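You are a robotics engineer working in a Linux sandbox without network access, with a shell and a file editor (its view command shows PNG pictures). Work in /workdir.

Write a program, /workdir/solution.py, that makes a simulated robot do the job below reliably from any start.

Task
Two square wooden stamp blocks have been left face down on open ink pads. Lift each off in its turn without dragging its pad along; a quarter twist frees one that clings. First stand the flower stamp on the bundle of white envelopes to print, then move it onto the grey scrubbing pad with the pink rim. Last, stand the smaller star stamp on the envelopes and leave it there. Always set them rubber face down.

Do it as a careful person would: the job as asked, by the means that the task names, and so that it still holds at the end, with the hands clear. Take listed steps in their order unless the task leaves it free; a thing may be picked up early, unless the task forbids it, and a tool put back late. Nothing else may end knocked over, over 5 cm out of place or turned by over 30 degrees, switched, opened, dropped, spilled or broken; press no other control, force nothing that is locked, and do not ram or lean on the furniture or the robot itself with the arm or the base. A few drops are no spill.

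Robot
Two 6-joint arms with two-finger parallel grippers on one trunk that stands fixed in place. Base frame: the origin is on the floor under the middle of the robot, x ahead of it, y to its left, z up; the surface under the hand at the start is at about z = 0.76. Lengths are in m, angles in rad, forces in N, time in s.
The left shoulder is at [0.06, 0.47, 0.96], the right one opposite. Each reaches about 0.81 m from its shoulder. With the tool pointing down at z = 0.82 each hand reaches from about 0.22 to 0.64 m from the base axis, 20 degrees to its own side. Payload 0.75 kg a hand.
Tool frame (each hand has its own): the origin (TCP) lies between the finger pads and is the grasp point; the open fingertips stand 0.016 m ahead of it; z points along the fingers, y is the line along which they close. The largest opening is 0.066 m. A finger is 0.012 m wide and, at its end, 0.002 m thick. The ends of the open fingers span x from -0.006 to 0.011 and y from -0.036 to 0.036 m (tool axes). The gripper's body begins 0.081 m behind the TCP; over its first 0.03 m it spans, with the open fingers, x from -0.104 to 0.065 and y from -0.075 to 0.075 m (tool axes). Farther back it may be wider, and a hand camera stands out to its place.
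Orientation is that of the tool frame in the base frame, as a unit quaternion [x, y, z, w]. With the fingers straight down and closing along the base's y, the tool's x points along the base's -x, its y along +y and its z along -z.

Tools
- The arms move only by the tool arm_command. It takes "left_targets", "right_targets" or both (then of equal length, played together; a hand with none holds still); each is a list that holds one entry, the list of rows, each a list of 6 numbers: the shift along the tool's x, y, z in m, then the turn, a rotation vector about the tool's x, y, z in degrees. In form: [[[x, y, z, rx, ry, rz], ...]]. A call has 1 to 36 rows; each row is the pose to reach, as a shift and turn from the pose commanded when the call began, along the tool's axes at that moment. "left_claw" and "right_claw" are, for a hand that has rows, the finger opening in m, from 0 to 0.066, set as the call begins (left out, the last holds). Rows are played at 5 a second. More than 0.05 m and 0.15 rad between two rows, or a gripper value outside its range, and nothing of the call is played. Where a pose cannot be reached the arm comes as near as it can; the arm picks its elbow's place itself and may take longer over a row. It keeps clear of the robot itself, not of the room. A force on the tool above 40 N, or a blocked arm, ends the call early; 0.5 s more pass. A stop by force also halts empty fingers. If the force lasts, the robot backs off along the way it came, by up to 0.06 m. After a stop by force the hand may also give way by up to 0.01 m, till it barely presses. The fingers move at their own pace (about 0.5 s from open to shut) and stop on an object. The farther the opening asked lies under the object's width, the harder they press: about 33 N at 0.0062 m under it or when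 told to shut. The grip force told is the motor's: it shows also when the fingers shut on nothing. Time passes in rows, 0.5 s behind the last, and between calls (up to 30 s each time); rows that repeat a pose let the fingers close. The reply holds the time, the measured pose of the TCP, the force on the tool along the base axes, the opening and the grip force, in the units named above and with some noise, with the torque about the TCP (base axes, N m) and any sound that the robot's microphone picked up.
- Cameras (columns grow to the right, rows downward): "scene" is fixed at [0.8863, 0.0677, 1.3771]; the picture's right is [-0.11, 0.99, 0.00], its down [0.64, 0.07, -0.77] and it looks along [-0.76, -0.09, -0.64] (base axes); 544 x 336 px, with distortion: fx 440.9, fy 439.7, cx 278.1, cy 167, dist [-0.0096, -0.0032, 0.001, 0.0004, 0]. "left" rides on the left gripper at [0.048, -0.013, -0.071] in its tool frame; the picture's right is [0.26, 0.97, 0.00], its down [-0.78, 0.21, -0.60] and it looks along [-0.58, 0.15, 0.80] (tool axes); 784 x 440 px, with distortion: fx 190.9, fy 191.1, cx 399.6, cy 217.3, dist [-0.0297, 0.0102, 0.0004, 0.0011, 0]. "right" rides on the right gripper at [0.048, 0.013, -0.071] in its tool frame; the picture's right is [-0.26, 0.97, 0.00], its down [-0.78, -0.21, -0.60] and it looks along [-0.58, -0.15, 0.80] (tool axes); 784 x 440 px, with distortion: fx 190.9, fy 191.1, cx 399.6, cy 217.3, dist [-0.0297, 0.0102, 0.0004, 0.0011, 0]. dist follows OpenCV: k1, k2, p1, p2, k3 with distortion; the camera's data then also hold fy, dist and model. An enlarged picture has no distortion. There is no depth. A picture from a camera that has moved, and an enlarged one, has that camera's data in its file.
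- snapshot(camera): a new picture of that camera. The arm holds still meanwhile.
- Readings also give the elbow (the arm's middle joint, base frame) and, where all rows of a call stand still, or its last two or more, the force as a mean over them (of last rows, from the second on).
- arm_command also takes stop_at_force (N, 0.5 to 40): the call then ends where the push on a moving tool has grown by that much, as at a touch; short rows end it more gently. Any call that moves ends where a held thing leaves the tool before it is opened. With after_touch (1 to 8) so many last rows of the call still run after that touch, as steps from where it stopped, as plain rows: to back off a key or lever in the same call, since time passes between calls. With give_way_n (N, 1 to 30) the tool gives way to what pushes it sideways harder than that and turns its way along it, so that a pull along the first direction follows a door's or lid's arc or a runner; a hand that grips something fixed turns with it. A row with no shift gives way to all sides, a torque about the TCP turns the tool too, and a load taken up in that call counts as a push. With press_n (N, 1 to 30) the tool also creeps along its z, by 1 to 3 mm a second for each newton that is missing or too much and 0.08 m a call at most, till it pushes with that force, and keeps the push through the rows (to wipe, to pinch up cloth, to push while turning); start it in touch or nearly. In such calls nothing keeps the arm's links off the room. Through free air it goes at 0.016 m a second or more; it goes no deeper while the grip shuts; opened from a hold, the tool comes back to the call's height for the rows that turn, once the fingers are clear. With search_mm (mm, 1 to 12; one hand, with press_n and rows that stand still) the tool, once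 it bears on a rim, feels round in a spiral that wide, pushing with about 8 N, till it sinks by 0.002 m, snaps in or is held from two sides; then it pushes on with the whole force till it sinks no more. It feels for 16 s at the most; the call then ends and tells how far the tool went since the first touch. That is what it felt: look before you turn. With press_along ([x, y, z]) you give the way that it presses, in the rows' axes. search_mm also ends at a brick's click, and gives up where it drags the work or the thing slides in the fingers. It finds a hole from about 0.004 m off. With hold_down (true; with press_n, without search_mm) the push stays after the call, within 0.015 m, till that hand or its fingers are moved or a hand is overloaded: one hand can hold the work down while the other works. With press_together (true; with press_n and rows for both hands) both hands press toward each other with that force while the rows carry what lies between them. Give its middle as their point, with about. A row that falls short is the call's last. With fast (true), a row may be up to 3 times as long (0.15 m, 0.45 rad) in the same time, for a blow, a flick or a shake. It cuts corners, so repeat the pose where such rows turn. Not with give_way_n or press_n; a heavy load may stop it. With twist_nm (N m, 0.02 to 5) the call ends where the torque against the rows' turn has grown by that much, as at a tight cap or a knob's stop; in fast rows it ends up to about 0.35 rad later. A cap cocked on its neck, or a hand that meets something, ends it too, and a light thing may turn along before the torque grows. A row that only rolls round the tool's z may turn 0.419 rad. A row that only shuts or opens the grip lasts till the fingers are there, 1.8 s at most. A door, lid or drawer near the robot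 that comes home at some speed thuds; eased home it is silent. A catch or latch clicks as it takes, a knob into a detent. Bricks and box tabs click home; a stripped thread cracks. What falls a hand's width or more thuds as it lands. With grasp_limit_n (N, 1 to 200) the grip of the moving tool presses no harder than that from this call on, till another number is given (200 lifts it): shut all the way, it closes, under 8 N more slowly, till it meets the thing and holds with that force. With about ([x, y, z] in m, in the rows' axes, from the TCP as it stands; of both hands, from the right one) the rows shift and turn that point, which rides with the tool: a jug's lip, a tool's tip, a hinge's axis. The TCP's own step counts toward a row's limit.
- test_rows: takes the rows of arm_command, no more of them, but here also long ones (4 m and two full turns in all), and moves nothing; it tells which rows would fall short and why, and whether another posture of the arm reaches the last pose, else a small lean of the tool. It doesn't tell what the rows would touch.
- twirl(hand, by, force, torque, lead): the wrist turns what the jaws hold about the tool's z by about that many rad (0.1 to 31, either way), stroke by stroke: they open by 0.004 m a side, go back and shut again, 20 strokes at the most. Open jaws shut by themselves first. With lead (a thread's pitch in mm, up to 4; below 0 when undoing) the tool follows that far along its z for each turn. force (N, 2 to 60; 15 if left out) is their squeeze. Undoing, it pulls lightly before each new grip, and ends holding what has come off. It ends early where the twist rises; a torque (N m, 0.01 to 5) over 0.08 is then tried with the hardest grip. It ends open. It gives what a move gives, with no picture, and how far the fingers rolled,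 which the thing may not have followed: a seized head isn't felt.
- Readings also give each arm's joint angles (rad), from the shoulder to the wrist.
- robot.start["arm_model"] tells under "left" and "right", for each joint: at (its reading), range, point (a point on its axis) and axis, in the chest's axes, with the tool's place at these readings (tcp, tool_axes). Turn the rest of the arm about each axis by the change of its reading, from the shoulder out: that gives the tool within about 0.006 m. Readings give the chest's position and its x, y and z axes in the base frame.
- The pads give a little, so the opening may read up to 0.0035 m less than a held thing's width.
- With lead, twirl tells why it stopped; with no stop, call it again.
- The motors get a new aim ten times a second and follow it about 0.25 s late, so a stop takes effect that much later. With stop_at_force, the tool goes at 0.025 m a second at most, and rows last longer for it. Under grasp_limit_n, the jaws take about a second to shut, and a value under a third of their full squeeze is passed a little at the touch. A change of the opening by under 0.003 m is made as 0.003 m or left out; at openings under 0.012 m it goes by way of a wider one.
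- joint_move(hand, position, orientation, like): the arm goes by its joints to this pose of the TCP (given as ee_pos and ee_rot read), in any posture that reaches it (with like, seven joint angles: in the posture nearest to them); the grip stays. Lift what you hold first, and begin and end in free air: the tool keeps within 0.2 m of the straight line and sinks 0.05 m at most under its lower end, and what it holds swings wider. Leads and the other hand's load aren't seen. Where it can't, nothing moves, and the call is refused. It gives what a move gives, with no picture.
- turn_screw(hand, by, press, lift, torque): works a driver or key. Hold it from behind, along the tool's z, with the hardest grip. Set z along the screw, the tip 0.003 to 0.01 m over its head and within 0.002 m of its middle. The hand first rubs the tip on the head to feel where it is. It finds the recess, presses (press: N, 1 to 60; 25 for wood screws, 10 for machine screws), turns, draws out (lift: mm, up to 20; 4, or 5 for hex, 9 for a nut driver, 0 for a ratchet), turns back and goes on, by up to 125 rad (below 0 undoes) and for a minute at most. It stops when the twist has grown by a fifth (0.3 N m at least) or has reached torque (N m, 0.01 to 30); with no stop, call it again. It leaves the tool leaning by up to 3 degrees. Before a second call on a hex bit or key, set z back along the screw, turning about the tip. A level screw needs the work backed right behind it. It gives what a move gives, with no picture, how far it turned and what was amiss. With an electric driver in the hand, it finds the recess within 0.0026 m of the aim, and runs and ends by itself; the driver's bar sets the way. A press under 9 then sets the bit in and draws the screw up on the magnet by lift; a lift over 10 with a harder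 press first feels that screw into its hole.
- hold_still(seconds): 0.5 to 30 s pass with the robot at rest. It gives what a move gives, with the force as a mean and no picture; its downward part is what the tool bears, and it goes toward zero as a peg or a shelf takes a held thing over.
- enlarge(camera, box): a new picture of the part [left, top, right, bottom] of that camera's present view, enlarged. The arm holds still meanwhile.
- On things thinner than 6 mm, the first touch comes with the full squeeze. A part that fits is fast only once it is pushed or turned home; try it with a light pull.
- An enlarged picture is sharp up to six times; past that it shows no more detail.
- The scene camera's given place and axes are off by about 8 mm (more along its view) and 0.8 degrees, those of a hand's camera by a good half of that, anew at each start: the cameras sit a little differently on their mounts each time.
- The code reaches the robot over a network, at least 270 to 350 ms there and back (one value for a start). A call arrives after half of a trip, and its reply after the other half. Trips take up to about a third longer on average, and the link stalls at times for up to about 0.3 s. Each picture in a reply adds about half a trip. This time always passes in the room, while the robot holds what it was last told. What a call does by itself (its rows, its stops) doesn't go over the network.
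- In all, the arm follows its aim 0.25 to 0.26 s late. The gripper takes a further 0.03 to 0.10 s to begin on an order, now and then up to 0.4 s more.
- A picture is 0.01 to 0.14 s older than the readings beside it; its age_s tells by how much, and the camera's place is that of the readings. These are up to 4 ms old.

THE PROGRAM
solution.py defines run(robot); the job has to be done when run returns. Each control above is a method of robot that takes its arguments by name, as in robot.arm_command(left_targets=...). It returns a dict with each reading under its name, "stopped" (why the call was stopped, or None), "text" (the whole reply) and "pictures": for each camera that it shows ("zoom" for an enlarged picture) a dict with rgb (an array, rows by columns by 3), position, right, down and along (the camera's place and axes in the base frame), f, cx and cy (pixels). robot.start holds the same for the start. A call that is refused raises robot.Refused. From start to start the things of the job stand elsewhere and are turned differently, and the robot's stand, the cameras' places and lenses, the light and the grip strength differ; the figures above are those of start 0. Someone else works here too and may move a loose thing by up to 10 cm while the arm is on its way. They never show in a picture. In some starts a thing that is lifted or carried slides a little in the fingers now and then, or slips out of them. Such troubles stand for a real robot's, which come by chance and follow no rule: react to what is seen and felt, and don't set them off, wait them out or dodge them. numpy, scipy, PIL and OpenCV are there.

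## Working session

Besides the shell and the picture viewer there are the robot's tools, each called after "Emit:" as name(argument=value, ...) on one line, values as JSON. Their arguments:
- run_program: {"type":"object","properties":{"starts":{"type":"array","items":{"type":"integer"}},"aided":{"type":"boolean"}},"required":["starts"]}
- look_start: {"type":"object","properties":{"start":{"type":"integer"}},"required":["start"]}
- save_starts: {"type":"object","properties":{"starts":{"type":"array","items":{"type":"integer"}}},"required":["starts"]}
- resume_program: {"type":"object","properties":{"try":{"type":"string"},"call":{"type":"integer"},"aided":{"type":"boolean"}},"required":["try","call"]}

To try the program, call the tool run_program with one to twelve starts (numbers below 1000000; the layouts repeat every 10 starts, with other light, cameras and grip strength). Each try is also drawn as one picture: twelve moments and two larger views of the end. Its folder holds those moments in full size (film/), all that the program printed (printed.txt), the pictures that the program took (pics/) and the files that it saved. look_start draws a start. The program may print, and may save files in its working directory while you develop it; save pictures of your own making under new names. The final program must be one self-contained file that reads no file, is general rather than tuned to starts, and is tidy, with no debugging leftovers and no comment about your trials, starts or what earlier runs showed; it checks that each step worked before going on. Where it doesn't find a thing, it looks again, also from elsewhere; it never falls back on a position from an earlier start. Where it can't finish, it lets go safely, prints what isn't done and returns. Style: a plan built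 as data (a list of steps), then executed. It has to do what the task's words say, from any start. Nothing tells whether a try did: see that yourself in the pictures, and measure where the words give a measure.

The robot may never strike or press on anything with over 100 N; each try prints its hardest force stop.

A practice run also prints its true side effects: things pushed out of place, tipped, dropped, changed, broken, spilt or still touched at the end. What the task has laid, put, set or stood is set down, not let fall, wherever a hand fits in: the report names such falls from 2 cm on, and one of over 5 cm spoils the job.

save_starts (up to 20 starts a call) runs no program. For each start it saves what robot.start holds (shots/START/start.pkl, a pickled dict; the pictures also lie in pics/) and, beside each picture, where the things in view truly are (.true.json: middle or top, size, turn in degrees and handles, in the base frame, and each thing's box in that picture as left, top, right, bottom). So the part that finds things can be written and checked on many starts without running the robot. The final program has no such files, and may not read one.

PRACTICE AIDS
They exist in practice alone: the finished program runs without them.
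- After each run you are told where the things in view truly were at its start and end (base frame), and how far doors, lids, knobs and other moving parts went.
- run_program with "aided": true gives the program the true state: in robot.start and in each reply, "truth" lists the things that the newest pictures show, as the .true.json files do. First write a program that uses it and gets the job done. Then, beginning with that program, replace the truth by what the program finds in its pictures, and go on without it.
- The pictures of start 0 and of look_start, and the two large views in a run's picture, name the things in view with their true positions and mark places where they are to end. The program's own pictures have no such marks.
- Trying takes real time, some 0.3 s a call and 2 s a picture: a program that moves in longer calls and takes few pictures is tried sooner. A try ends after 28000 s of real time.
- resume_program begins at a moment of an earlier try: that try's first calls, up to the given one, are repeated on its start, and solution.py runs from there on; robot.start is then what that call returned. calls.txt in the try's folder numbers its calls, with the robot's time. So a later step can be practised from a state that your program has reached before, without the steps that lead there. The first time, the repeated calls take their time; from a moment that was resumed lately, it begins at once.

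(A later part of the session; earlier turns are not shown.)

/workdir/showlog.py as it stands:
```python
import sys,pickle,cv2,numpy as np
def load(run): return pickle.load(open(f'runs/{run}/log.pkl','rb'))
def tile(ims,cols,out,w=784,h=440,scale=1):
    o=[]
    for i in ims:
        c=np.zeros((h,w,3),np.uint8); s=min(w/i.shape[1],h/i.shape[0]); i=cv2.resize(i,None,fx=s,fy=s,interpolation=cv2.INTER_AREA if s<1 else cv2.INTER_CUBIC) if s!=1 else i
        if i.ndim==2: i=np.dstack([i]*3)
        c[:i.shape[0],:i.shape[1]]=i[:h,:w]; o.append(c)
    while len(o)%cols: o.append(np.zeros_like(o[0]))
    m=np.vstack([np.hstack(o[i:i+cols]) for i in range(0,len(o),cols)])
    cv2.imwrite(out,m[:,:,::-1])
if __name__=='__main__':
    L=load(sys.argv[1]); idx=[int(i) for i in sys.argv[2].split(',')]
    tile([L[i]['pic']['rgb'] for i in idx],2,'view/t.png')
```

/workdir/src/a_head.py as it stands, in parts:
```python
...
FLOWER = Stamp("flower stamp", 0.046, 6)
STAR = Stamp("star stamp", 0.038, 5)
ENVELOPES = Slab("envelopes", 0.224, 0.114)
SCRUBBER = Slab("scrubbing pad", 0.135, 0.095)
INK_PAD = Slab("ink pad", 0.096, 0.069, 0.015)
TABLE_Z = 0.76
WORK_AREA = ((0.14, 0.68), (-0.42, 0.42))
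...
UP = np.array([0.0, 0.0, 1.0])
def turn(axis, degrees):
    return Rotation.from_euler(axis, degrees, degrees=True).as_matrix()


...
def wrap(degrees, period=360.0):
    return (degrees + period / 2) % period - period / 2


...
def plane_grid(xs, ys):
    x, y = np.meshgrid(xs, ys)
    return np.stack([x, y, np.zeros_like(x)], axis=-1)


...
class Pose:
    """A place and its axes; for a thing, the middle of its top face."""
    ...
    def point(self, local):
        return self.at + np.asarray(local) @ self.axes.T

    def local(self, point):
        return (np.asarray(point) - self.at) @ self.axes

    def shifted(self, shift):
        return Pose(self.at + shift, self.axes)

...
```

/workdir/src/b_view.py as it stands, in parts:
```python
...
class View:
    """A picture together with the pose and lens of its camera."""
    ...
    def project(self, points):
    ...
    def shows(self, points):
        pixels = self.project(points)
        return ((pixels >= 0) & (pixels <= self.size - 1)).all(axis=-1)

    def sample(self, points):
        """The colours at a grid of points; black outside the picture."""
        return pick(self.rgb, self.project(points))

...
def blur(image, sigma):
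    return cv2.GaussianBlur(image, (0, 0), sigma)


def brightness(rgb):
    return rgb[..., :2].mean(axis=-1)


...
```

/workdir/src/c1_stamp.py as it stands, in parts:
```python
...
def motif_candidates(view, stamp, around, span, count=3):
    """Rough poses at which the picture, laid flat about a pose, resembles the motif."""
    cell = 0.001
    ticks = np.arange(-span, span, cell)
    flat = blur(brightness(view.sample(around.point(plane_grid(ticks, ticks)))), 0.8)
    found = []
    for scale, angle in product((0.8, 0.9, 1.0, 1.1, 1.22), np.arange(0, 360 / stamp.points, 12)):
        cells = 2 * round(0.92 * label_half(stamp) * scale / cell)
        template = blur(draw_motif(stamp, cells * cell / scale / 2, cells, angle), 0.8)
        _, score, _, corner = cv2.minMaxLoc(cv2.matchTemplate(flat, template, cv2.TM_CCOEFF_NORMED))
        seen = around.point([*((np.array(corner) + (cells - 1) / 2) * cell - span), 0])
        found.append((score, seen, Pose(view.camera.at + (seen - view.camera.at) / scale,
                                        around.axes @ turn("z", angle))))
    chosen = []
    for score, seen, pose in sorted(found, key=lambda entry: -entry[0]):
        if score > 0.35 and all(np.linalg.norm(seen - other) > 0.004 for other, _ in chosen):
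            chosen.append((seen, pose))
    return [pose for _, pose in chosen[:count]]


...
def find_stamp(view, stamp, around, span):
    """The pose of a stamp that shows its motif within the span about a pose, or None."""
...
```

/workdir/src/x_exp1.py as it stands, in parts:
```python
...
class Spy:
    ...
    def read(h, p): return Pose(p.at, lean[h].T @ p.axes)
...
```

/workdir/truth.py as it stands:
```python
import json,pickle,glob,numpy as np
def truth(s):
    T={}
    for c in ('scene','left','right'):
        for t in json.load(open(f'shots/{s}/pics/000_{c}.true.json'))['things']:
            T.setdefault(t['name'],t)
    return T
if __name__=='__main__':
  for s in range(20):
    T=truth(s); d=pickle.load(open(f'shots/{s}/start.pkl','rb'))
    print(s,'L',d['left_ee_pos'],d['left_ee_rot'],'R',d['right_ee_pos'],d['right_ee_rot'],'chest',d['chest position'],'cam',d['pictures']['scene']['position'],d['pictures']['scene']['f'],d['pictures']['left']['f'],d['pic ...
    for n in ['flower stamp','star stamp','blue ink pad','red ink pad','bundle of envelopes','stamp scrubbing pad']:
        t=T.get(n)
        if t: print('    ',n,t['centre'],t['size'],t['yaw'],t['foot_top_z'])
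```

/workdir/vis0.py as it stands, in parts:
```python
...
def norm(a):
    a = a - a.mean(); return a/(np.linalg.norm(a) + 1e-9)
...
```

View /workdir/view/t.png

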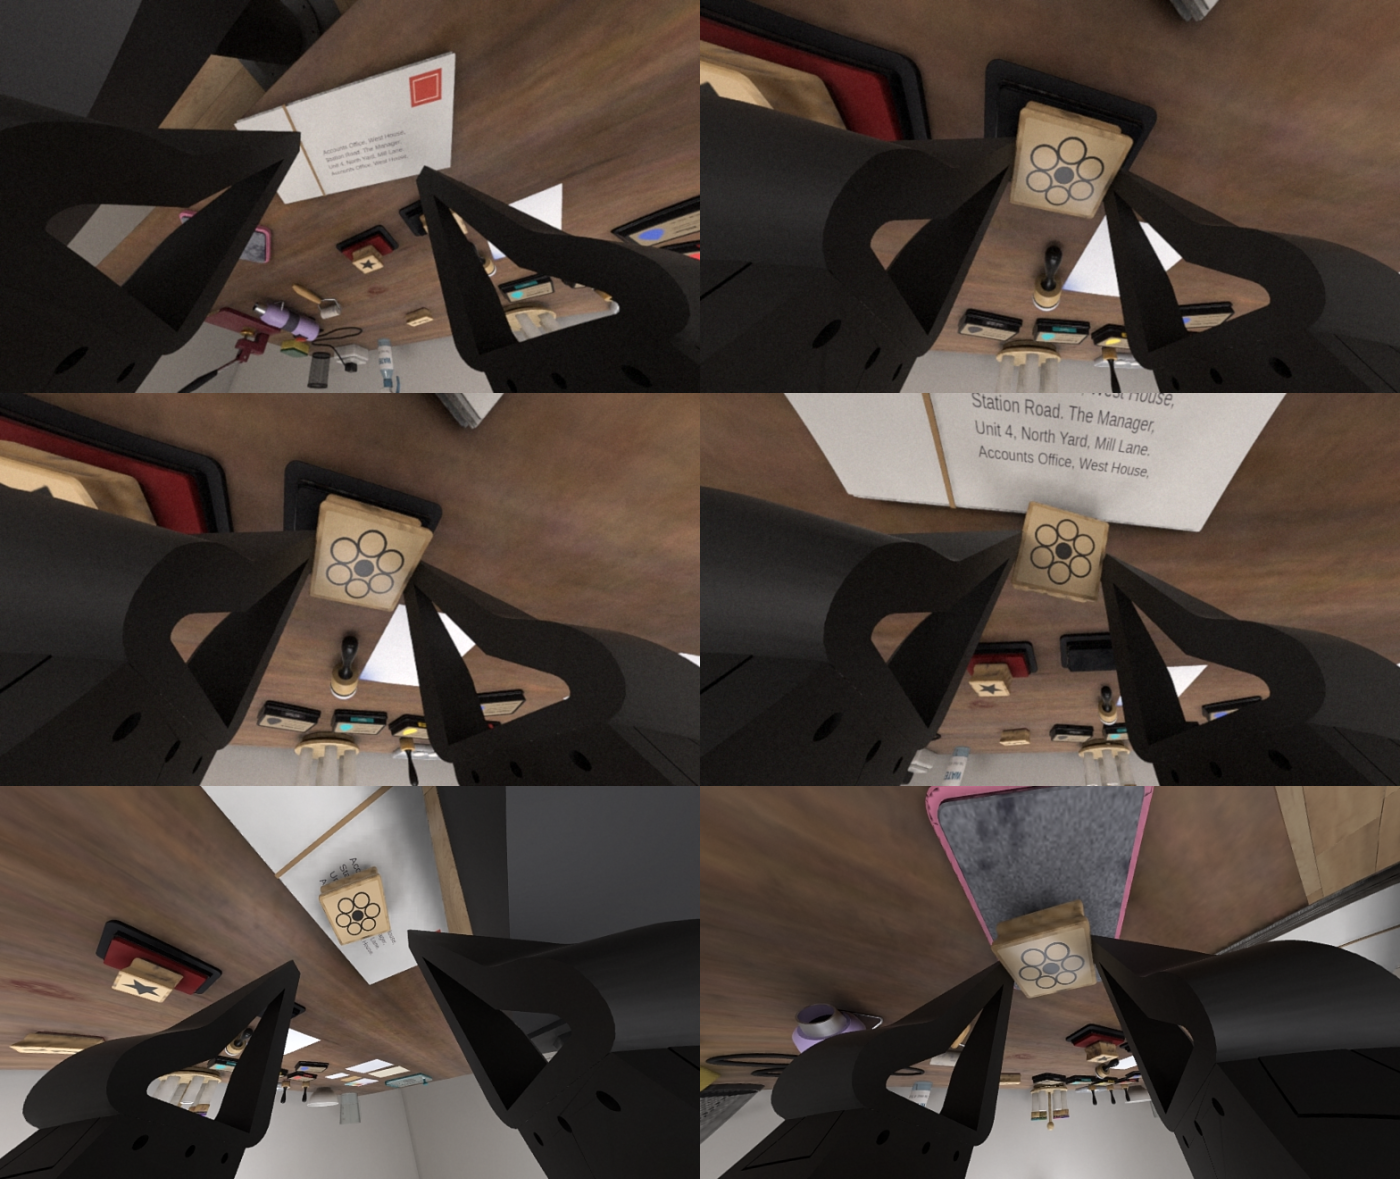

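Emit:
save_starts(starts=[20,21,22,23,24,25,26,27,28,29,30,31,32,33,34,35,36,37,38,39])

```text
shots/20: start.pkl, pics/000_scene.true.json, pics/000_right.true.json, pics/000_left.true.json
shots/21: start.pkl, pics/000_scene.true.json, pics/000_right.true.json, pics/000_left.true.json
shots/22: start.pkl, pics/000_scene.true.json, pics/000_right.true.json, pics/000_left.true.json
shots/23: start.pkl, pics/000_scene.true.json, pics/000_right.true.json, pics/000_left.true.json
shots/24: start.pkl, pics/000_scene.true.json, pics/000_right.true.json, pics/000_left.true.json
shots/25: start.pkl, pics/000_scene.true.json, pics/000_right.true.json, pics/000_left.true.json
shots/26: start.pkl, pics/000_scene.true.json, pics/000_right.true.json, pics/000_left.true.json
shots/27: start.pkl, pics/000_scene.true.json, pics/000_right.true.json, pics/000_left.true.json
shots/28: start.pkl, pics/000_scene.true.json, pics/000_right.true.json, pics/000_left.true.json
shots/29: start.pkl, pics/000_scene.true.json, pics/000_right.true.json, pics/000_left.true.json
shots/30: start.pkl, pics/000_scene.true.json, pics/000_right.true.json, pics/000_left.true.json
shots/31: start.pkl, pics/000_scene.true.json, pics/000_right.true.json, pics/000_left.true.json
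shots/32: start.pkl, pics/000_scene.true.json, pics/000_right.true.json, pics/000_left.true.json
shots/33: start.pkl, pics/000_scene.true.json, pics/000_right.true.json, pics/000_left.true.json
shots/34: start.pkl, pics/000_scene.true.json, pics/000_right.true.json, pics/000_left.true.json
shots/35: start.pkl, pics/000_scene.true.json, pics/000_right.true.json, pics/000_left.true.json
shots/36: start.pkl, pics/000_scene.true.json, pics/000_right.true.json, pics/000_left.true.json
shots/37: start.pkl, pics/000_scene.true.json, pics/000_right.true.json, pics/000_left.true.json
shots/38: start.pkl, pics/000_scene.true.json, pics/000_right.true.json, pics/000_left.true.json
shots/39: start.pkl, pics/000_scene.true.json, pics/000_right.true.json, pics/000_left.true.json
```

```bash
cd /workdir; cat > col.py <<'E'
import sys,pickle,numpy as np,cv2
exec(open('src/a_head.py').read()+open('src/b_view.py').read())
from truth import truth
from showlog import tile
np.set_printoptions(precision=2,suppress=True,linewidth=200)
rows={k:[] for k in ('table','white','grey','pink','wood','redpad','post')}
ims=[]
for s in range(40):
    d=pickle.load(open(f'shots/{s}/start.pkl','rb')); T=truth(s)
    top=lambda n: Pose(np.array([*T[n]['centre'][:2],T[n]['foot_top_z'][1]]),turn('z',T[n]['yaw']))
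    for cam in ('scene','left','right'):
        v=View(d['pictures'][cam])
        g=plane_grid(np.arange(.22,.62,.002),np.arange(-.3,.3,.002))+[0,0,.774]; flat=v.sample(g); ok=v.shows(g)
        r,gg,b=flat[ok].T; brown=(r>1.15*b)&(r>40)&(gg>b)&(r<200); tab=np.median(flat[ok][brown],0); rows['table'].append(np.r_[tab,0])
        def region(n,hx,hy):
            P=top(n).point(plane_grid(np.arange(-hx,hx,.001),np.arange(-hy,hy,.001))); return v.sample(P)[v.shows(P)]
        def add(k,c,sel):
            if sel.sum()>150: m=np.median(c[sel],0); rows[k].append(np.r_[m,m.mean()/tab.mean()])
        c=region('bundle of envelopes',.08,.03)
        if len(c): add('white',c,c.mean(1)>max(1.3*tab.mean(),.8*np.percentile(c.mean(1),80)))
        c=region('stamp scrubbing pad',.04,.025)
        if len(c): add('grey',c,(c.mean(1)>.7*tab.mean())&(c[:,2]>.85*c[:,0]))
        c=region('stamp scrubbing pad',.09,.07)
        if len(c): pk=(np.minimum(c[:,0],c[:,2])-c[:,1])/(c.mean(1)+10)+(c[:,0]-c[:,1])/(c.mean(1)+10)*.5; add('pink',c,pk>=max(np.sort(pk)[-min(len(pk),500)],.15))
        c=region('flower stamp',.035,.035)
        if len(c): add('wood',c,(c.mean(1)>1.4*tab.mean())&(c[:,0]>1.1*c[:,2]))
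        if cam=='scene' and s>=20 and s<32: ims.append(d['pictures'][cam]['rgb'])
for k,r in rows.items():
    if not r: continue
    r=np.array(r); f=np.c_[r[:,:3].mean(1),r[:,3],np.log(r[:,0]/r[:,1]),np.log(r[:,2]/r[:,1])]
    print(k,len(r),'V,V/tab,lnR/G,lnB/G', *[np.percentile(f,p,axis=0) for p in (0,5,50,95,100)])
E
python3 col.py
```

```text
table 120 V,V/tab,lnR/G,lnB/G [46.45  0.    0.13 -0.3 ] [70.88  0.    0.2  -0.28] [82.14  0.    0.25 -0.23] [95.65  0.    0.3  -0.18] [120.99   0.     0.34  -0.16]
white 116 V,V/tab,lnR/G,lnB/G [130.18   2.11  -0.1   -0.09] [195.63   2.43  -0.03  -0.07] [216.66   2.64   0.01  -0.03] [244.44   2.82   0.06   0.  ] [254.88   3.09   0.08   0.03]
grey 115 V,V/tab,lnR/G,lnB/G [72.83  1.29 -0.11 -0.02] [106.21   1.35  -0.05  -0.  ] [121.01   1.47   0.     0.04] [141.53   1.57   0.05   0.08] [168.9    1.78   0.09   0.11]
pink 117 V,V/tab,lnR/G,lnB/G [37.31  0.47  0.28  0.03] [69.46  0.8   0.41  0.1 ] [117.03   1.44   0.49   0.15] [144.18   1.74   0.66   0.21] [163.61   1.79   0.77   0.24]
wood 111 V,V/tab,lnR/G,lnB/G [153.44   1.92   0.01  -0.29] [162.67   2.     0.05  -0.26] [186.02   2.22   0.12  -0.22] [216.9    2.54   0.18  -0.12] [232.77   2.72   0.2   -0.09]
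```

```bash
cd /workdir/src; cat > c2_slab.py <<'E'
# ---------------------------------------------------------------- finding things by their colours

class Colours:
    """What each cell of a level grid shows, judged against the brown of the table.

    A cell in none of the classes is hidden by the robot or lies outside the picture.
    """

    def __init__(self, view, points):
        light, warmth, magenta = self.tones(view.rgb[::3, ::3])
        brown = (warmth > 0.3) & (warmth < 0.7) & (np.abs(magenta) < 0.1) & (light > 35)
        table_light = np.median(light[brown]) if brown.mean() > 0.01 else np.percentile(light, 95) / 2.6
        light, warmth, magenta = self.tones(view.sample(points))
        light = light / table_light * view.shows(points)
        plain = np.abs(magenta) < 0.12
        neutral = plain & (np.abs(warmth) < 0.22)
        self.table = plain & (warmth > 0.3) & (light > 0.5) & (light < 1.5)
        self.white = neutral & (light > 1.75)
        self.grey = neutral & (light > 0.95) & (light < 2.1)
        self.pink = (magenta > 0.16) & (warmth > 0.1) & (warmth < 0.7) & (light > 0.75)
        self.wood = plain & (warmth > 0.17) & (light > 1.5)
        self.light = light

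    @staticmethod
    def tones(rgb):
        red, green, blue = np.moveaxis(np.log(rgb + 2), -1, 0)
        return rgb.mean(axis=-1), red - blue, (red + blue) / 2 - green


def work_grid(cell, z):
    (x0, x1), (y0, y1) = WORK_AREA
    return plane_grid(np.arange(x0, x1, cell), np.arange(y0, y1, cell)) + z * UP


def wooden_spots(view):
    """Where the picture shows patches of pale wood, the most stamp-like first."""
    cell = 0.002
    grid = work_grid(cell, TABLE_Z + INK_PAD.height + FLOWER.height)
    wood = cv2.morphologyEx(Colours(view, grid).wood.astype(np.uint8), cv2.MORPH_CLOSE, np.ones((5, 5)))
    count, labels = cv2.connectedComponents(cv2.morphologyEx(wood, cv2.MORPH_OPEN, np.ones((5, 5))))
    spots = []
    for label in range(1, count):
        cells = grid[labels == label]
        narrow, wide = np.sqrt(12 * np.linalg.eigvalsh(np.cov(cells[:, :2].T)))
        if narrow > 0.012 and wide < 0.11:
            spots.append((abs(narrow - 0.042) + abs(wide - 0.048), cells.mean(axis=0)))
    return [at for _, at in sorted(spots, key=lambda spot: spot[0])]


@dataclass
class Sighting:
    pose: Pose
    seen: float         # the share of the slab's top that shows its proper colour
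    wrong: float        # the share of it that shows bare table


def find_slab(view, slab, expected=None):
    """The likeliest pose of the envelopes or the scrubbing pad, which may be partly hidden.

    Where the picture leaves the pose open, it keeps close to the expected one.
    """
    cell = 0.003
    grid = work_grid(cell, TABLE_Z + slab.height)
    colours = Colours(view, grid)
    if slab is ENVELOPES:
        proper = colours.white
        evidence = (proper - 3.0 * colours.table, proper - 3.0 * colours.table, -2.0 * proper)
    else:
        proper = colours.grey
        evidence = (0.5 * proper - 3.0 * colours.table - 2.0 * colours.pink - 1.0 * (colours.light > 2.2),
                    6.0 * colours.pink - 3.0 * colours.table - 1.0 * proper, 0.5 * colours.table)
    evidence = [layer.astype(np.float32) for layer in evidence]
    reach = int(np.hypot(slab.length, slab.width) / 2 / cell) + 6
    offsets = plane_grid(*[np.arange(-reach, reach + 1) * cell] * 2)
    best = (-np.inf, None)
    for heading in np.arange(0, 180, 3.0):
        inset = slab_inset(slab, offsets @ turn("z", heading))
        zones = [np.clip((inset - low) / cell + 0.5, 0, 1) - np.clip((inset - high) / cell + 0.5, 0, 1)
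                 for low, high in ((0.006, 1.0), (0.0, 0.006), (-0.012, 0.0))]
        score = sum(cv2.filter2D(layer, -1, zone.astype(np.float32), borderType=cv2.BORDER_CONSTANT)
                    for layer, zone in zip(evidence, zones))
        if expected is not None:
            score -= 400 * np.linalg.norm((grid - expected.at)[..., :2], axis=-1)
            score -= 0.3 * abs(wrap(heading - expected.heading, 180))
        peak = np.unravel_index(score.argmax(), score.shape)
        if score[peak] > best[0]:
            best = (score[peak], Pose(grid[peak], turn("z", heading)))
    pose = best[1]
    inset = slab_inset(slab, pose.local(grid))
    top, rim = inset > 0.006, np.abs(inset - 0.003) < 0.005
    cells = (slab.length - 0.012) * (slab.width - 0.012) / cell ** 2
    seen = (proper & top).sum() / cells
    if slab is SCRUBBER:
        seen = min(seen, 4 * (colours.pink & rim).sum() / max(rim.sum(), 1))
    return Sighting(pose, float(seen), float((colours.table & top).sum() / cells))


def slab_inset(slab, local):
    """How far points, in the slab's own axes, lie inside its outline."""
    return np.minimum(slab.length / 2 - np.abs(local[..., 0]), slab.width / 2 - np.abs(local[..., 1]))


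E
python3 - <<'E'
p='/workdir/src/c1_stamp.py'; s=open(p).read()
s=s.replace('''    flat = blur(brightness(view.sample(around.point(plane_grid(ticks, ticks)))), 0.8)
''','''    grid = around.point(plane_grid(ticks, ticks))
    flat = blur(brightness(view.sample(grid)), 0.8)
    pale = blur((Colours(view, grid).light > 1.3).astype(np.float32), 9) > 0.3
''')
s=s.replace('''        _, score, _, corner = cv2.minMaxLoc(cv2.matchTemplate(flat, template, cv2.TM_CCOEFF_NORMED))
''','''        scores = cv2.matchTemplate(flat, template, cv2.TM_CCOEFF_NORMED)
        _, score, _, corner = cv2.minMaxLoc(scores * pale[cells // 2:, cells // 2:][:len(scores), :len(scores)])
''')
open(p,'w').write(s)
E
cd /workdir; cat > dev.py <<'E'
import sys,pickle,numpy as np,cv2,time,glob
exec(''.join(open(f'/workdir/src/{f}.py').read() for f in ('a_head','b_view','c2_slab','c1_stamp')))
from truth import truth
from showlog import tile,load
np.set_printoptions(precision=3,suppress=True,linewidth=200)
NAME={ENVELOPES:'bundle of envelopes',SCRUBBER:'stamp scrubbing pad',FLOWER:'flower stamp',STAR:'star stamp'}
def top(T,th): t=T[NAME[th]]; return Pose(np.array([*t['centre'][:2],t['foot_top_z'][1]]),turn('z',t['yaw']))
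def logview(e):
    v=View(e['pic'])
    if 'camera' in e: v.camera=Pose(*e['camera'])
    return v
def draw(im,v,pose,l,w,col):
    q=np.array([[1,1,0],[1,-1,0],[-1,-1,0],[-1,1,0],[1,1,0]])*[l/2,w/2,0]
    P=np.vstack([np.linspace(a,b,12) for a,b in zip(q,q[1:])]); uv=v.project(pose.point(P)); uv=uv[(abs(uv)<3000).all(1)]
    if len(uv): cv2.polylines(im,[uv.astype(np.int32)],False,col)
E
cat > t4.py <<'E'
from dev import *
t0=time.time(); E=[]
for s in range(40):
    d=pickle.load(open(f'shots/{s}/start.pkl','rb')); T=truth(s); v=View(d['pictures']['scene']); line=[s]; bad=False
    for slab in (ENVELOPES,SCRUBBER):
        g=find_slab(v,slab); t=top(T,slab); e=np.linalg.norm(g.pose.at-t.at)*1e3; E.append(e)
        line+=[f'err {e:.0f} head {wrap(g.pose.heading-t.heading,180):.0f} seen {g.seen:.2f} wrong {g.wrong:.2f} |']; bad|= e>22 or g.seen<.8 or g.wrong>.02
    sp=wooden_spots(v)
    for st in (FLOWER,STAR):
        dd=[np.linalg.norm(p-top(T,st).at) for p in sp]; k=int(np.argmin(dd)); line+=[f'{st.name[:4]} #{k}/{len(sp)} {dd[k]*1e3:.0f}']; bad|= k>1 or dd[k]>.03
    if bad: print(*line)
print(np.percentile(E,[50,90,100]),(time.time()-t0)/80)
L=load('006_start1')
for i,e in enumerate(L):
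    v=logview(e)
    if e['tag'].startswith('over') :
        slab=ENVELOPES if 'env' in e['tag'] else SCRUBBER; t=top(e['truth'],slab); g=find_slab(v,slab,t.shifted([.015,-.01,0])); print(i,e['cam'],(g.pose.at-t.at)*1e3,wrap(g.pose.heading-t.heading,180),g.seen,g.wrong)
    if e['tag'].startswith('pre') or e['tag']=='placed':
        st=STAR if i>20 else FLOWER; t=top(e['truth'],st); t0=time.time(); p=find_stamp(v,st,t,.12); print(i,p and (p.at-t.at)*1e3,p and wrap(p.heading-t.heading,90),time.time()-t0)
E
python3 t4.py
```

```text
12 err 23 head -2 seen 0.96 wrong 0.00 | err 18 head 0 seen 0.91 wrong 0.00 | flow #0/3 26 star #1/3 23
14 err 23 head 1 seen 0.96 wrong 0.00 | err 18 head 0 seen 0.93 wrong 0.00 | flow #0/4 19 star #2/4 16
17 err 30 head 0 seen 0.96 wrong 0.00 | err 22 head 1 seen 0.89 wrong 0.00 | flow #0/1 145 star #0/1 20
21 err 31 head 1 seen 0.95 wrong 0.00 | err 31 head 1 seen 0.90 wrong 0.00 | flow #0/4 26 star #1/4 22
33 err 23 head -2 seen 0.95 wrong 0.00 | err 23 head 1 seen 0.96 wrong 0.00 | flow #0/2 21 star #1/2 22
37 err 31 head 0 seen 0.94 wrong 0.00 | err 17 head 1 seen 0.89 wrong 0.00 | flow #0/4 27 star #1/4 22
[12.083 21.654 31.145] 0.41351706683635714
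4 [ 0.924 -1.386  0.952] -4.485922010467021 0.20499801635742188
5 [ 0.25  -1.512  1.121] -4.601963262200371 0.19755959510803223
6 [ 0.026 -2.346  1.449] -4.914375080743554 0.14974164962768555
9 left [-2.  0.  0.] -3.0 0.4228634850166482 0.006243063263041066
10 scene [-11.   6.   0.] -3.0 0.322142064372919 0.004994450610432853
11 [-1.201 -3.883  0.076] -3.722301381155205 0.18607282638549805
13 [-2.785  6.327  3.562] 2.6783504901663377 0.1448049545288086
14 [-3.932  5.912  3.734] 2.7259292615568143 0.15003728866577148
15 [-4.748  5.818  3.988] 2.71434121606913 0.10045051574707031
18 right [-62. -45.   0.] 1.0 0.3341169556273876 0.0
19 scene [-5.  9.  0.] 1.0 0.2829856009403467 0.31031442844548923
20 [-1.674  4.508  2.468] 3.1680851543166 0.18575692176818848
22 [-1.157 -3.122  0.532] -4.160829329553735 0.16163063049316406
23 [-1.768 -2.947  1.312] -4.259280202226705 0.11273598670959473
24 [-2.574 -3.25   1.632] -4.432921386030387 0.14281582832336426
27 left [ 13. 123.   0.] 4.0 0.25513318534961155 0.016648168701442843
28 scene [-2.  3.  0.] 1.0 0.7054661487236404 0.028718091009988903
29 [-2.078 -4.789  1.814] -4.77228624329922 0.10318613052368164
```

```bash
cd /workdir && ls -la . src runs && cat src/a_head.py src/b_view.py
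```

```text
.:
total 148
drwxr-xr-x  8 agent agent  4096 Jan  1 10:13 .
drwxr-xr-x 22 root  root   4096 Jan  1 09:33 ..
-rw-r--r--  1 agent agent  1610 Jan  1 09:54 cal0.py
-rw-r--r--  1 agent agent  2001 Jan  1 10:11 col.py
-rw-r--r--  1 agent agent   871 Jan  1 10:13 dev.py
-rw-r--r--  1 agent agent   783 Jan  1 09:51 fing0.py
-rw-r--r--  1 agent agent  1571 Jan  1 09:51 fing1.py
-rw-r--r--  1 agent agent   588 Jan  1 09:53 fing2.py
-rw-r--r--  1 agent agent  2707 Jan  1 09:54 fing3.py
-rw-r--r--  1 agent agent  1225 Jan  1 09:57 kin0.py
-rw-r--r--  1 agent agent  2114 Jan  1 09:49 lib0.py
-rw-r--r--  1 agent agent  4097 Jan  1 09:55 lib1.py
-rw-r--r--  1 agent agent   617 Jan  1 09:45 mont.py
-rw-r--r--  1 agent agent   460 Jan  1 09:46 mounts.py
drwxr-xr-x  2 agent agent  4096 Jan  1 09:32 pics
-rw-r--r--  1 agent agent   298 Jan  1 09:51 rect0.py
-rw-r--r--  1 agent agent  1218 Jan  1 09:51 rect1.py
drwxr-xr-x  9 agent agent  4096 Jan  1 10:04 runs
drwxr-xr-x 42 agent agent  4096 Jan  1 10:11 shots
-rw-r--r--  1 agent agent   758 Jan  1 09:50 showlog.py
-rw-r--r--  1 agent agent 25925 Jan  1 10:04 solution.py
drwxr-xr-x  2 agent agent  4096 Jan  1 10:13 src
drwxr-xr-x  3 agent agent  4096 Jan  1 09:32 start0
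-rw-r--r--  1 agent agent  1174 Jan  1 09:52 t1.py
-rw-r--r--  1 agent agent  1066 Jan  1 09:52 t2.py
-rw-r--r--  1 agent agent   423 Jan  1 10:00 t3.py
-rw-r--r--  1 agent agent  1315 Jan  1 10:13 t4.py
-rw-r--r--  1 agent agent   841 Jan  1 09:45 truth.py
drwxr-xr-x  2 agent agent  4096 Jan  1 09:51 view
-rw-r--r--  1 agent agent  4075 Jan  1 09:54 vis0.py

runs:
total 36
drwxr-xr-x 9 agent agent 4096 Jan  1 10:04 .
drwxr-xr-x 8 agent agent 4096 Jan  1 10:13 ..
drwxr-xr-x 4 agent agent 4096 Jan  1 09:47 002_start0
drwxr-xr-x 4 agent agent 4096 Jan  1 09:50 003_start0
drwxr-xr-x 4 agent agent 4096 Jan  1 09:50 003_start3
drwxr-xr-x 4 agent agent 4096 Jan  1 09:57 004_start0
drwxr-xr-x 4 agent agent 4096 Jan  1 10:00 005_start1
drwxr-xr-x 4 agent agent 4096 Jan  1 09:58 005_start2
drwxr-xr-x 4 agent agent 4096 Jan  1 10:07 006_start1

src:
total 52
drwxr-xr-x 2 agent agent 4096 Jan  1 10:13 .
drwxr-xr-x 8 agent agent 4096 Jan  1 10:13 ..
-rw-r--r-- 1 agent agent 3801 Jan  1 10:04 a_head.py
-rw-r--r-- 1 agent agent 4839 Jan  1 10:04 b_view.py
-rw-r--r-- 1 agent agent 5077 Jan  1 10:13 c1_stamp.py
-rw-r--r-- 1 agent agent 4816 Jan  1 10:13 c2_slab.py
-rw-r--r-- 1 agent agent 6214 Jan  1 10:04 d_arm.py
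-rw-r--r-- 1 agent agent 6174 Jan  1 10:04 x_exp1.py
"""Print with two rubber stamps and put them away.

The flower stamp goes from its ink pad onto the envelopes and from there onto the
scrubbing pad; the star stamp goes from its ink pad onto the envelopes.

The arms' readings are several millimetres and degrees off, so every grasp and every
set-down is aimed with the camera of the hand that does it. Lengths are in metres,
headings and tilts in degrees, joint angles in radians.
"""
from dataclasses import dataclass
from itertools import product

import cv2
import numpy as np
from scipy.spatial.transform import Rotation


# ---------------------------------------------------------------- the things of the job

@dataclass(frozen=True)
class Stamp:
    name: str
    side: float
    points: int             # how often the motif on its top repeats in a full turn
    height: float = 0.024


@dataclass(frozen=True)
class Slab:
    name: str
    length: float
    width: float
    height: float = 0.014


FLOWER = Stamp("flower stamp", 0.046, 6)
STAR = Stamp("star stamp", 0.038, 5)
ENVELOPES = Slab("envelopes", 0.224, 0.114)
SCRUBBER = Slab("scrubbing pad", 0.135, 0.095)
INK_PAD = Slab("ink pad", 0.096, 0.069, 0.015)

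TABLE_Z = 0.76
WORK_AREA = ((0.14, 0.68), (-0.42, 0.42))


class Setback(Exception):
    """A step went wrong in a way that a fresh attempt may mend."""


# ---------------------------------------------------------------- geometry

UP = np.array([0.0, 0.0, 1.0])


def turn(axis, degrees):
    return Rotation.from_euler(axis, degrees, degrees=True).as_matrix()


def rotvec(matrix):
    return Rotation.from_matrix(matrix).as_rotvec()


def from_rotvec(vector):
    return cv2.Rodrigues(np.asarray(vector, float))[0]


def orthonormal(matrix):
    u, _, vt = np.linalg.svd(matrix)
    return u @ vt


def wrap(degrees, period=360.0):
    return (degrees + period / 2) % period - period / 2


def bearing(vector):
    return float(np.degrees(np.arctan2(vector[1], vector[0])))


def levelling(normal):
    """The shortest rotation that makes this direction point up."""
    axis = np.cross(normal, UP)
    return from_rotvec(axis / max(np.linalg.norm(axis), 1e-9) * np.arccos(np.clip(normal[2], -1, 1)))


def tool_axes(heading, tilt):
    """Fingers down, then swung forward by the tilt toward the heading."""
    return turn("z", heading) @ turn("y", -tilt) @ np.diag([-1.0, 1.0, -1.0])


def plane_grid(xs, ys):
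    x, y = np.meshgrid(xs, ys)
    return np.stack([x, y, np.zeros_like(x)], axis=-1)


@dataclass
class Pose:
    """A place and its axes; for a thing, the middle of its top face."""
    at: np.ndarray
    axes: np.ndarray

    def __matmul__(self, other):
        return Pose(self.point(other.at), self.axes @ other.axes)

    def inverse(self):
        return Pose(-self.axes.T @ self.at, self.axes.T)

    def point(self, local):
        return self.at + np.asarray(local) @ self.axes.T

    def local(self, point):
        return (np.asarray(point) - self.at) @ self.axes

    def shifted(self, shift):
        return Pose(self.at + shift, self.axes)

    def turned(self, rotation, about):
        return Pose(about + rotation @ (self.at - about), rotation @ self.axes)

    def towards(self, other, step, angle):
        """Even steps along the straight way to the other pose, which is the last."""
        shift, spin = other.at - self.at, rotvec(other.axes @ self.axes.T)
        count = int(np.ceil(max(np.linalg.norm(shift) / step, np.linalg.norm(spin) / angle, 1)))
        return [Pose(self.at + shift * k / count, from_rotvec(spin * k / count) @ self.axes)
                for k in range(1, count + 1)]

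    @property
    def heading(self):
        return bearing(self.axes[:, 0])

    @property
    def slope(self):
        return float(np.degrees(np.arccos(np.clip(self.axes[2, 2], -1, 1))))


# ---------------------------------------------------------------- pictures

class View:
    """A picture together with the pose and lens of its camera."""

    def __init__(self, picture):
        self.rgb = picture["rgb"].astype(np.float32)
        self.size = np.array(self.rgb.shape[1::-1])
        self.camera = Pose(np.array(picture["position"], float),
                           orthonormal(np.column_stack([picture["right"], picture["down"], picture["along"]])))
        self.focal = np.array([picture["f"], picture.get("fy", picture["f"])])
        self.centre = np.array([picture["cx"], picture["cy"]])
        self.distortion = picture.get("dist", np.zeros(5))

    def project(self, points):
        local = self.camera.local(points)
        depth = np.maximum(local[..., 2], 1e-6)
        x, y = local[..., 0] / depth, local[..., 1] / depth
        k1, k2, p1, p2, k3 = self.distortion
        r2 = np.minimum(x * x + y * y, 9.0)
        radial = 1 + r2 * (k1 + r2 * (k2 + r2 * k3))
        pixels = np.stack([x * radial + 2 * p1 * x * y + p2 * (r2 + 2 * x * x),
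                           y * radial + 2 * p2 * x * y + p1 * (r2 + 2 * y * y)], axis=-1)
        pixels = np.clip(pixels * self.focal + self.centre, -1e4, 1e4)
        return np.where(depth[..., None] > 0.01, pixels, -1e4)

    def shows(self, points):
        pixels = self.project(points)
        return ((pixels >= 0) & (pixels <= self.size - 1)).all(axis=-1)

    def sample(self, points):
        """The colours at a grid of points; black outside the picture."""
        return pick(self.rgb, self.project(points))

    def onto_level(self, point, z):
        """Where the line of sight through the point meets the level z."""
        ray = point - self.camera.at
        return self.camera.at + ray * (z - self.camera.at[2]) / ray[2]

    def box_around(self, point, radius):
        """The part of the picture to enlarge in order to see this spot."""
        half = radius * self.focal[0] / max(self.camera.local(point)[2], 0.03)
        half = np.clip(half * self.size / self.size[1], self.size / 12, self.size / 2)
        middle = np.clip(self.project(point), half, self.size - half)
        return [int(v) for v in (*(middle - half), *(middle + half))]


def pick(image, pixels):
    pixels = pixels.astype(np.float32)
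    return cv2.remap(image, pixels[..., 0], pixels[..., 1], cv2.INTER_LINEAR)


def blur(image, sigma):
    return cv2.GaussianBlur(image, (0, 0), sigma)


def brightness(rgb):
    return rgb[..., :2].mean(axis=-1)


# ---------------------------------------------------------------- the fingers in their own camera

FINGERTIP = np.array([0.0025, 0.0, 0.016])      # the middle between the fingers' ends, in tool axes


def finger_edges(width):
    """Points on the six edges that outline the two fingertips, and the edges' directions."""
    corners = np.array([[0.0091, 0.0104, -0.02], [0.0051, 0.0024, 0], [0.0051, 0.0004, 0],
                        [-0.0051, 0.0004, 0], [-0.0091, 0.0004, -0.02]]) + [0, width / 2, 0]
    along = np.linspace(0.1, 0.9, 12)[:, None]
    points, directions = [], []
    for side, first in product((-1, 1), (0, 2, 3)):
        start, end = FINGERTIP + corners[first:first + 2] * [1, side, 1]
        points.append(start + along * (end - start))
        directions.append(np.tile(side * (start - end), (len(along), 1)))
    return np.vstack(points), np.vstack(directions)


def find_mount(view, tool, width):
    """How far a hand's camera sits from its given place, in its own axes.

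    That is the shift which lays the fingertips' outline over their dark shape in the
    picture. None if one of the edges does not stand out against what lies behind it.
    """
    points, directions = finger_edges(width)
    points, directions = tool.point(points), directions @ tool.axes.T
    tangents = view.project(points + 0.01 * directions) - view.project(points)
    millimetre = view.focal[0] / 100
    outward = millimetre * tangents[:, ::-1] * [1, -1] / np.linalg.norm(tangents, axis=1, keepdims=True)
    light = np.log(view.rgb[..., 0] + 15)

    def contrast(shifts, reach):
        pixels = view.project(points - (shifts @ view.camera.axes.T)[:, None])
        image = blur(light, 0.6 * reach * millimetre)
        return np.clip(pick(image, pixels + reach * outward) - pick(image, pixels - reach * outward), -0.7, 0.7)

    best = np.zeros(3)
    for spans, step, reach in (((0.016, 0.016, 0.036), 0.0015, 1.5), ((0.003,) * 3, 0.0004, 0.6),
                               ((0.0008,) * 3, 0.0001, 0.4)):
        shifts = best + np.array(list(product(*(np.arange(-span, span + 1e-9, step) for span in spans))))
        best = shifts[contrast(shifts, reach).mean(axis=1).argmax()]
    edges = contrast(best[None], 0.8).reshape(6, -1).mean(axis=1)
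    return best if edges.min() > 0.3 else None
```

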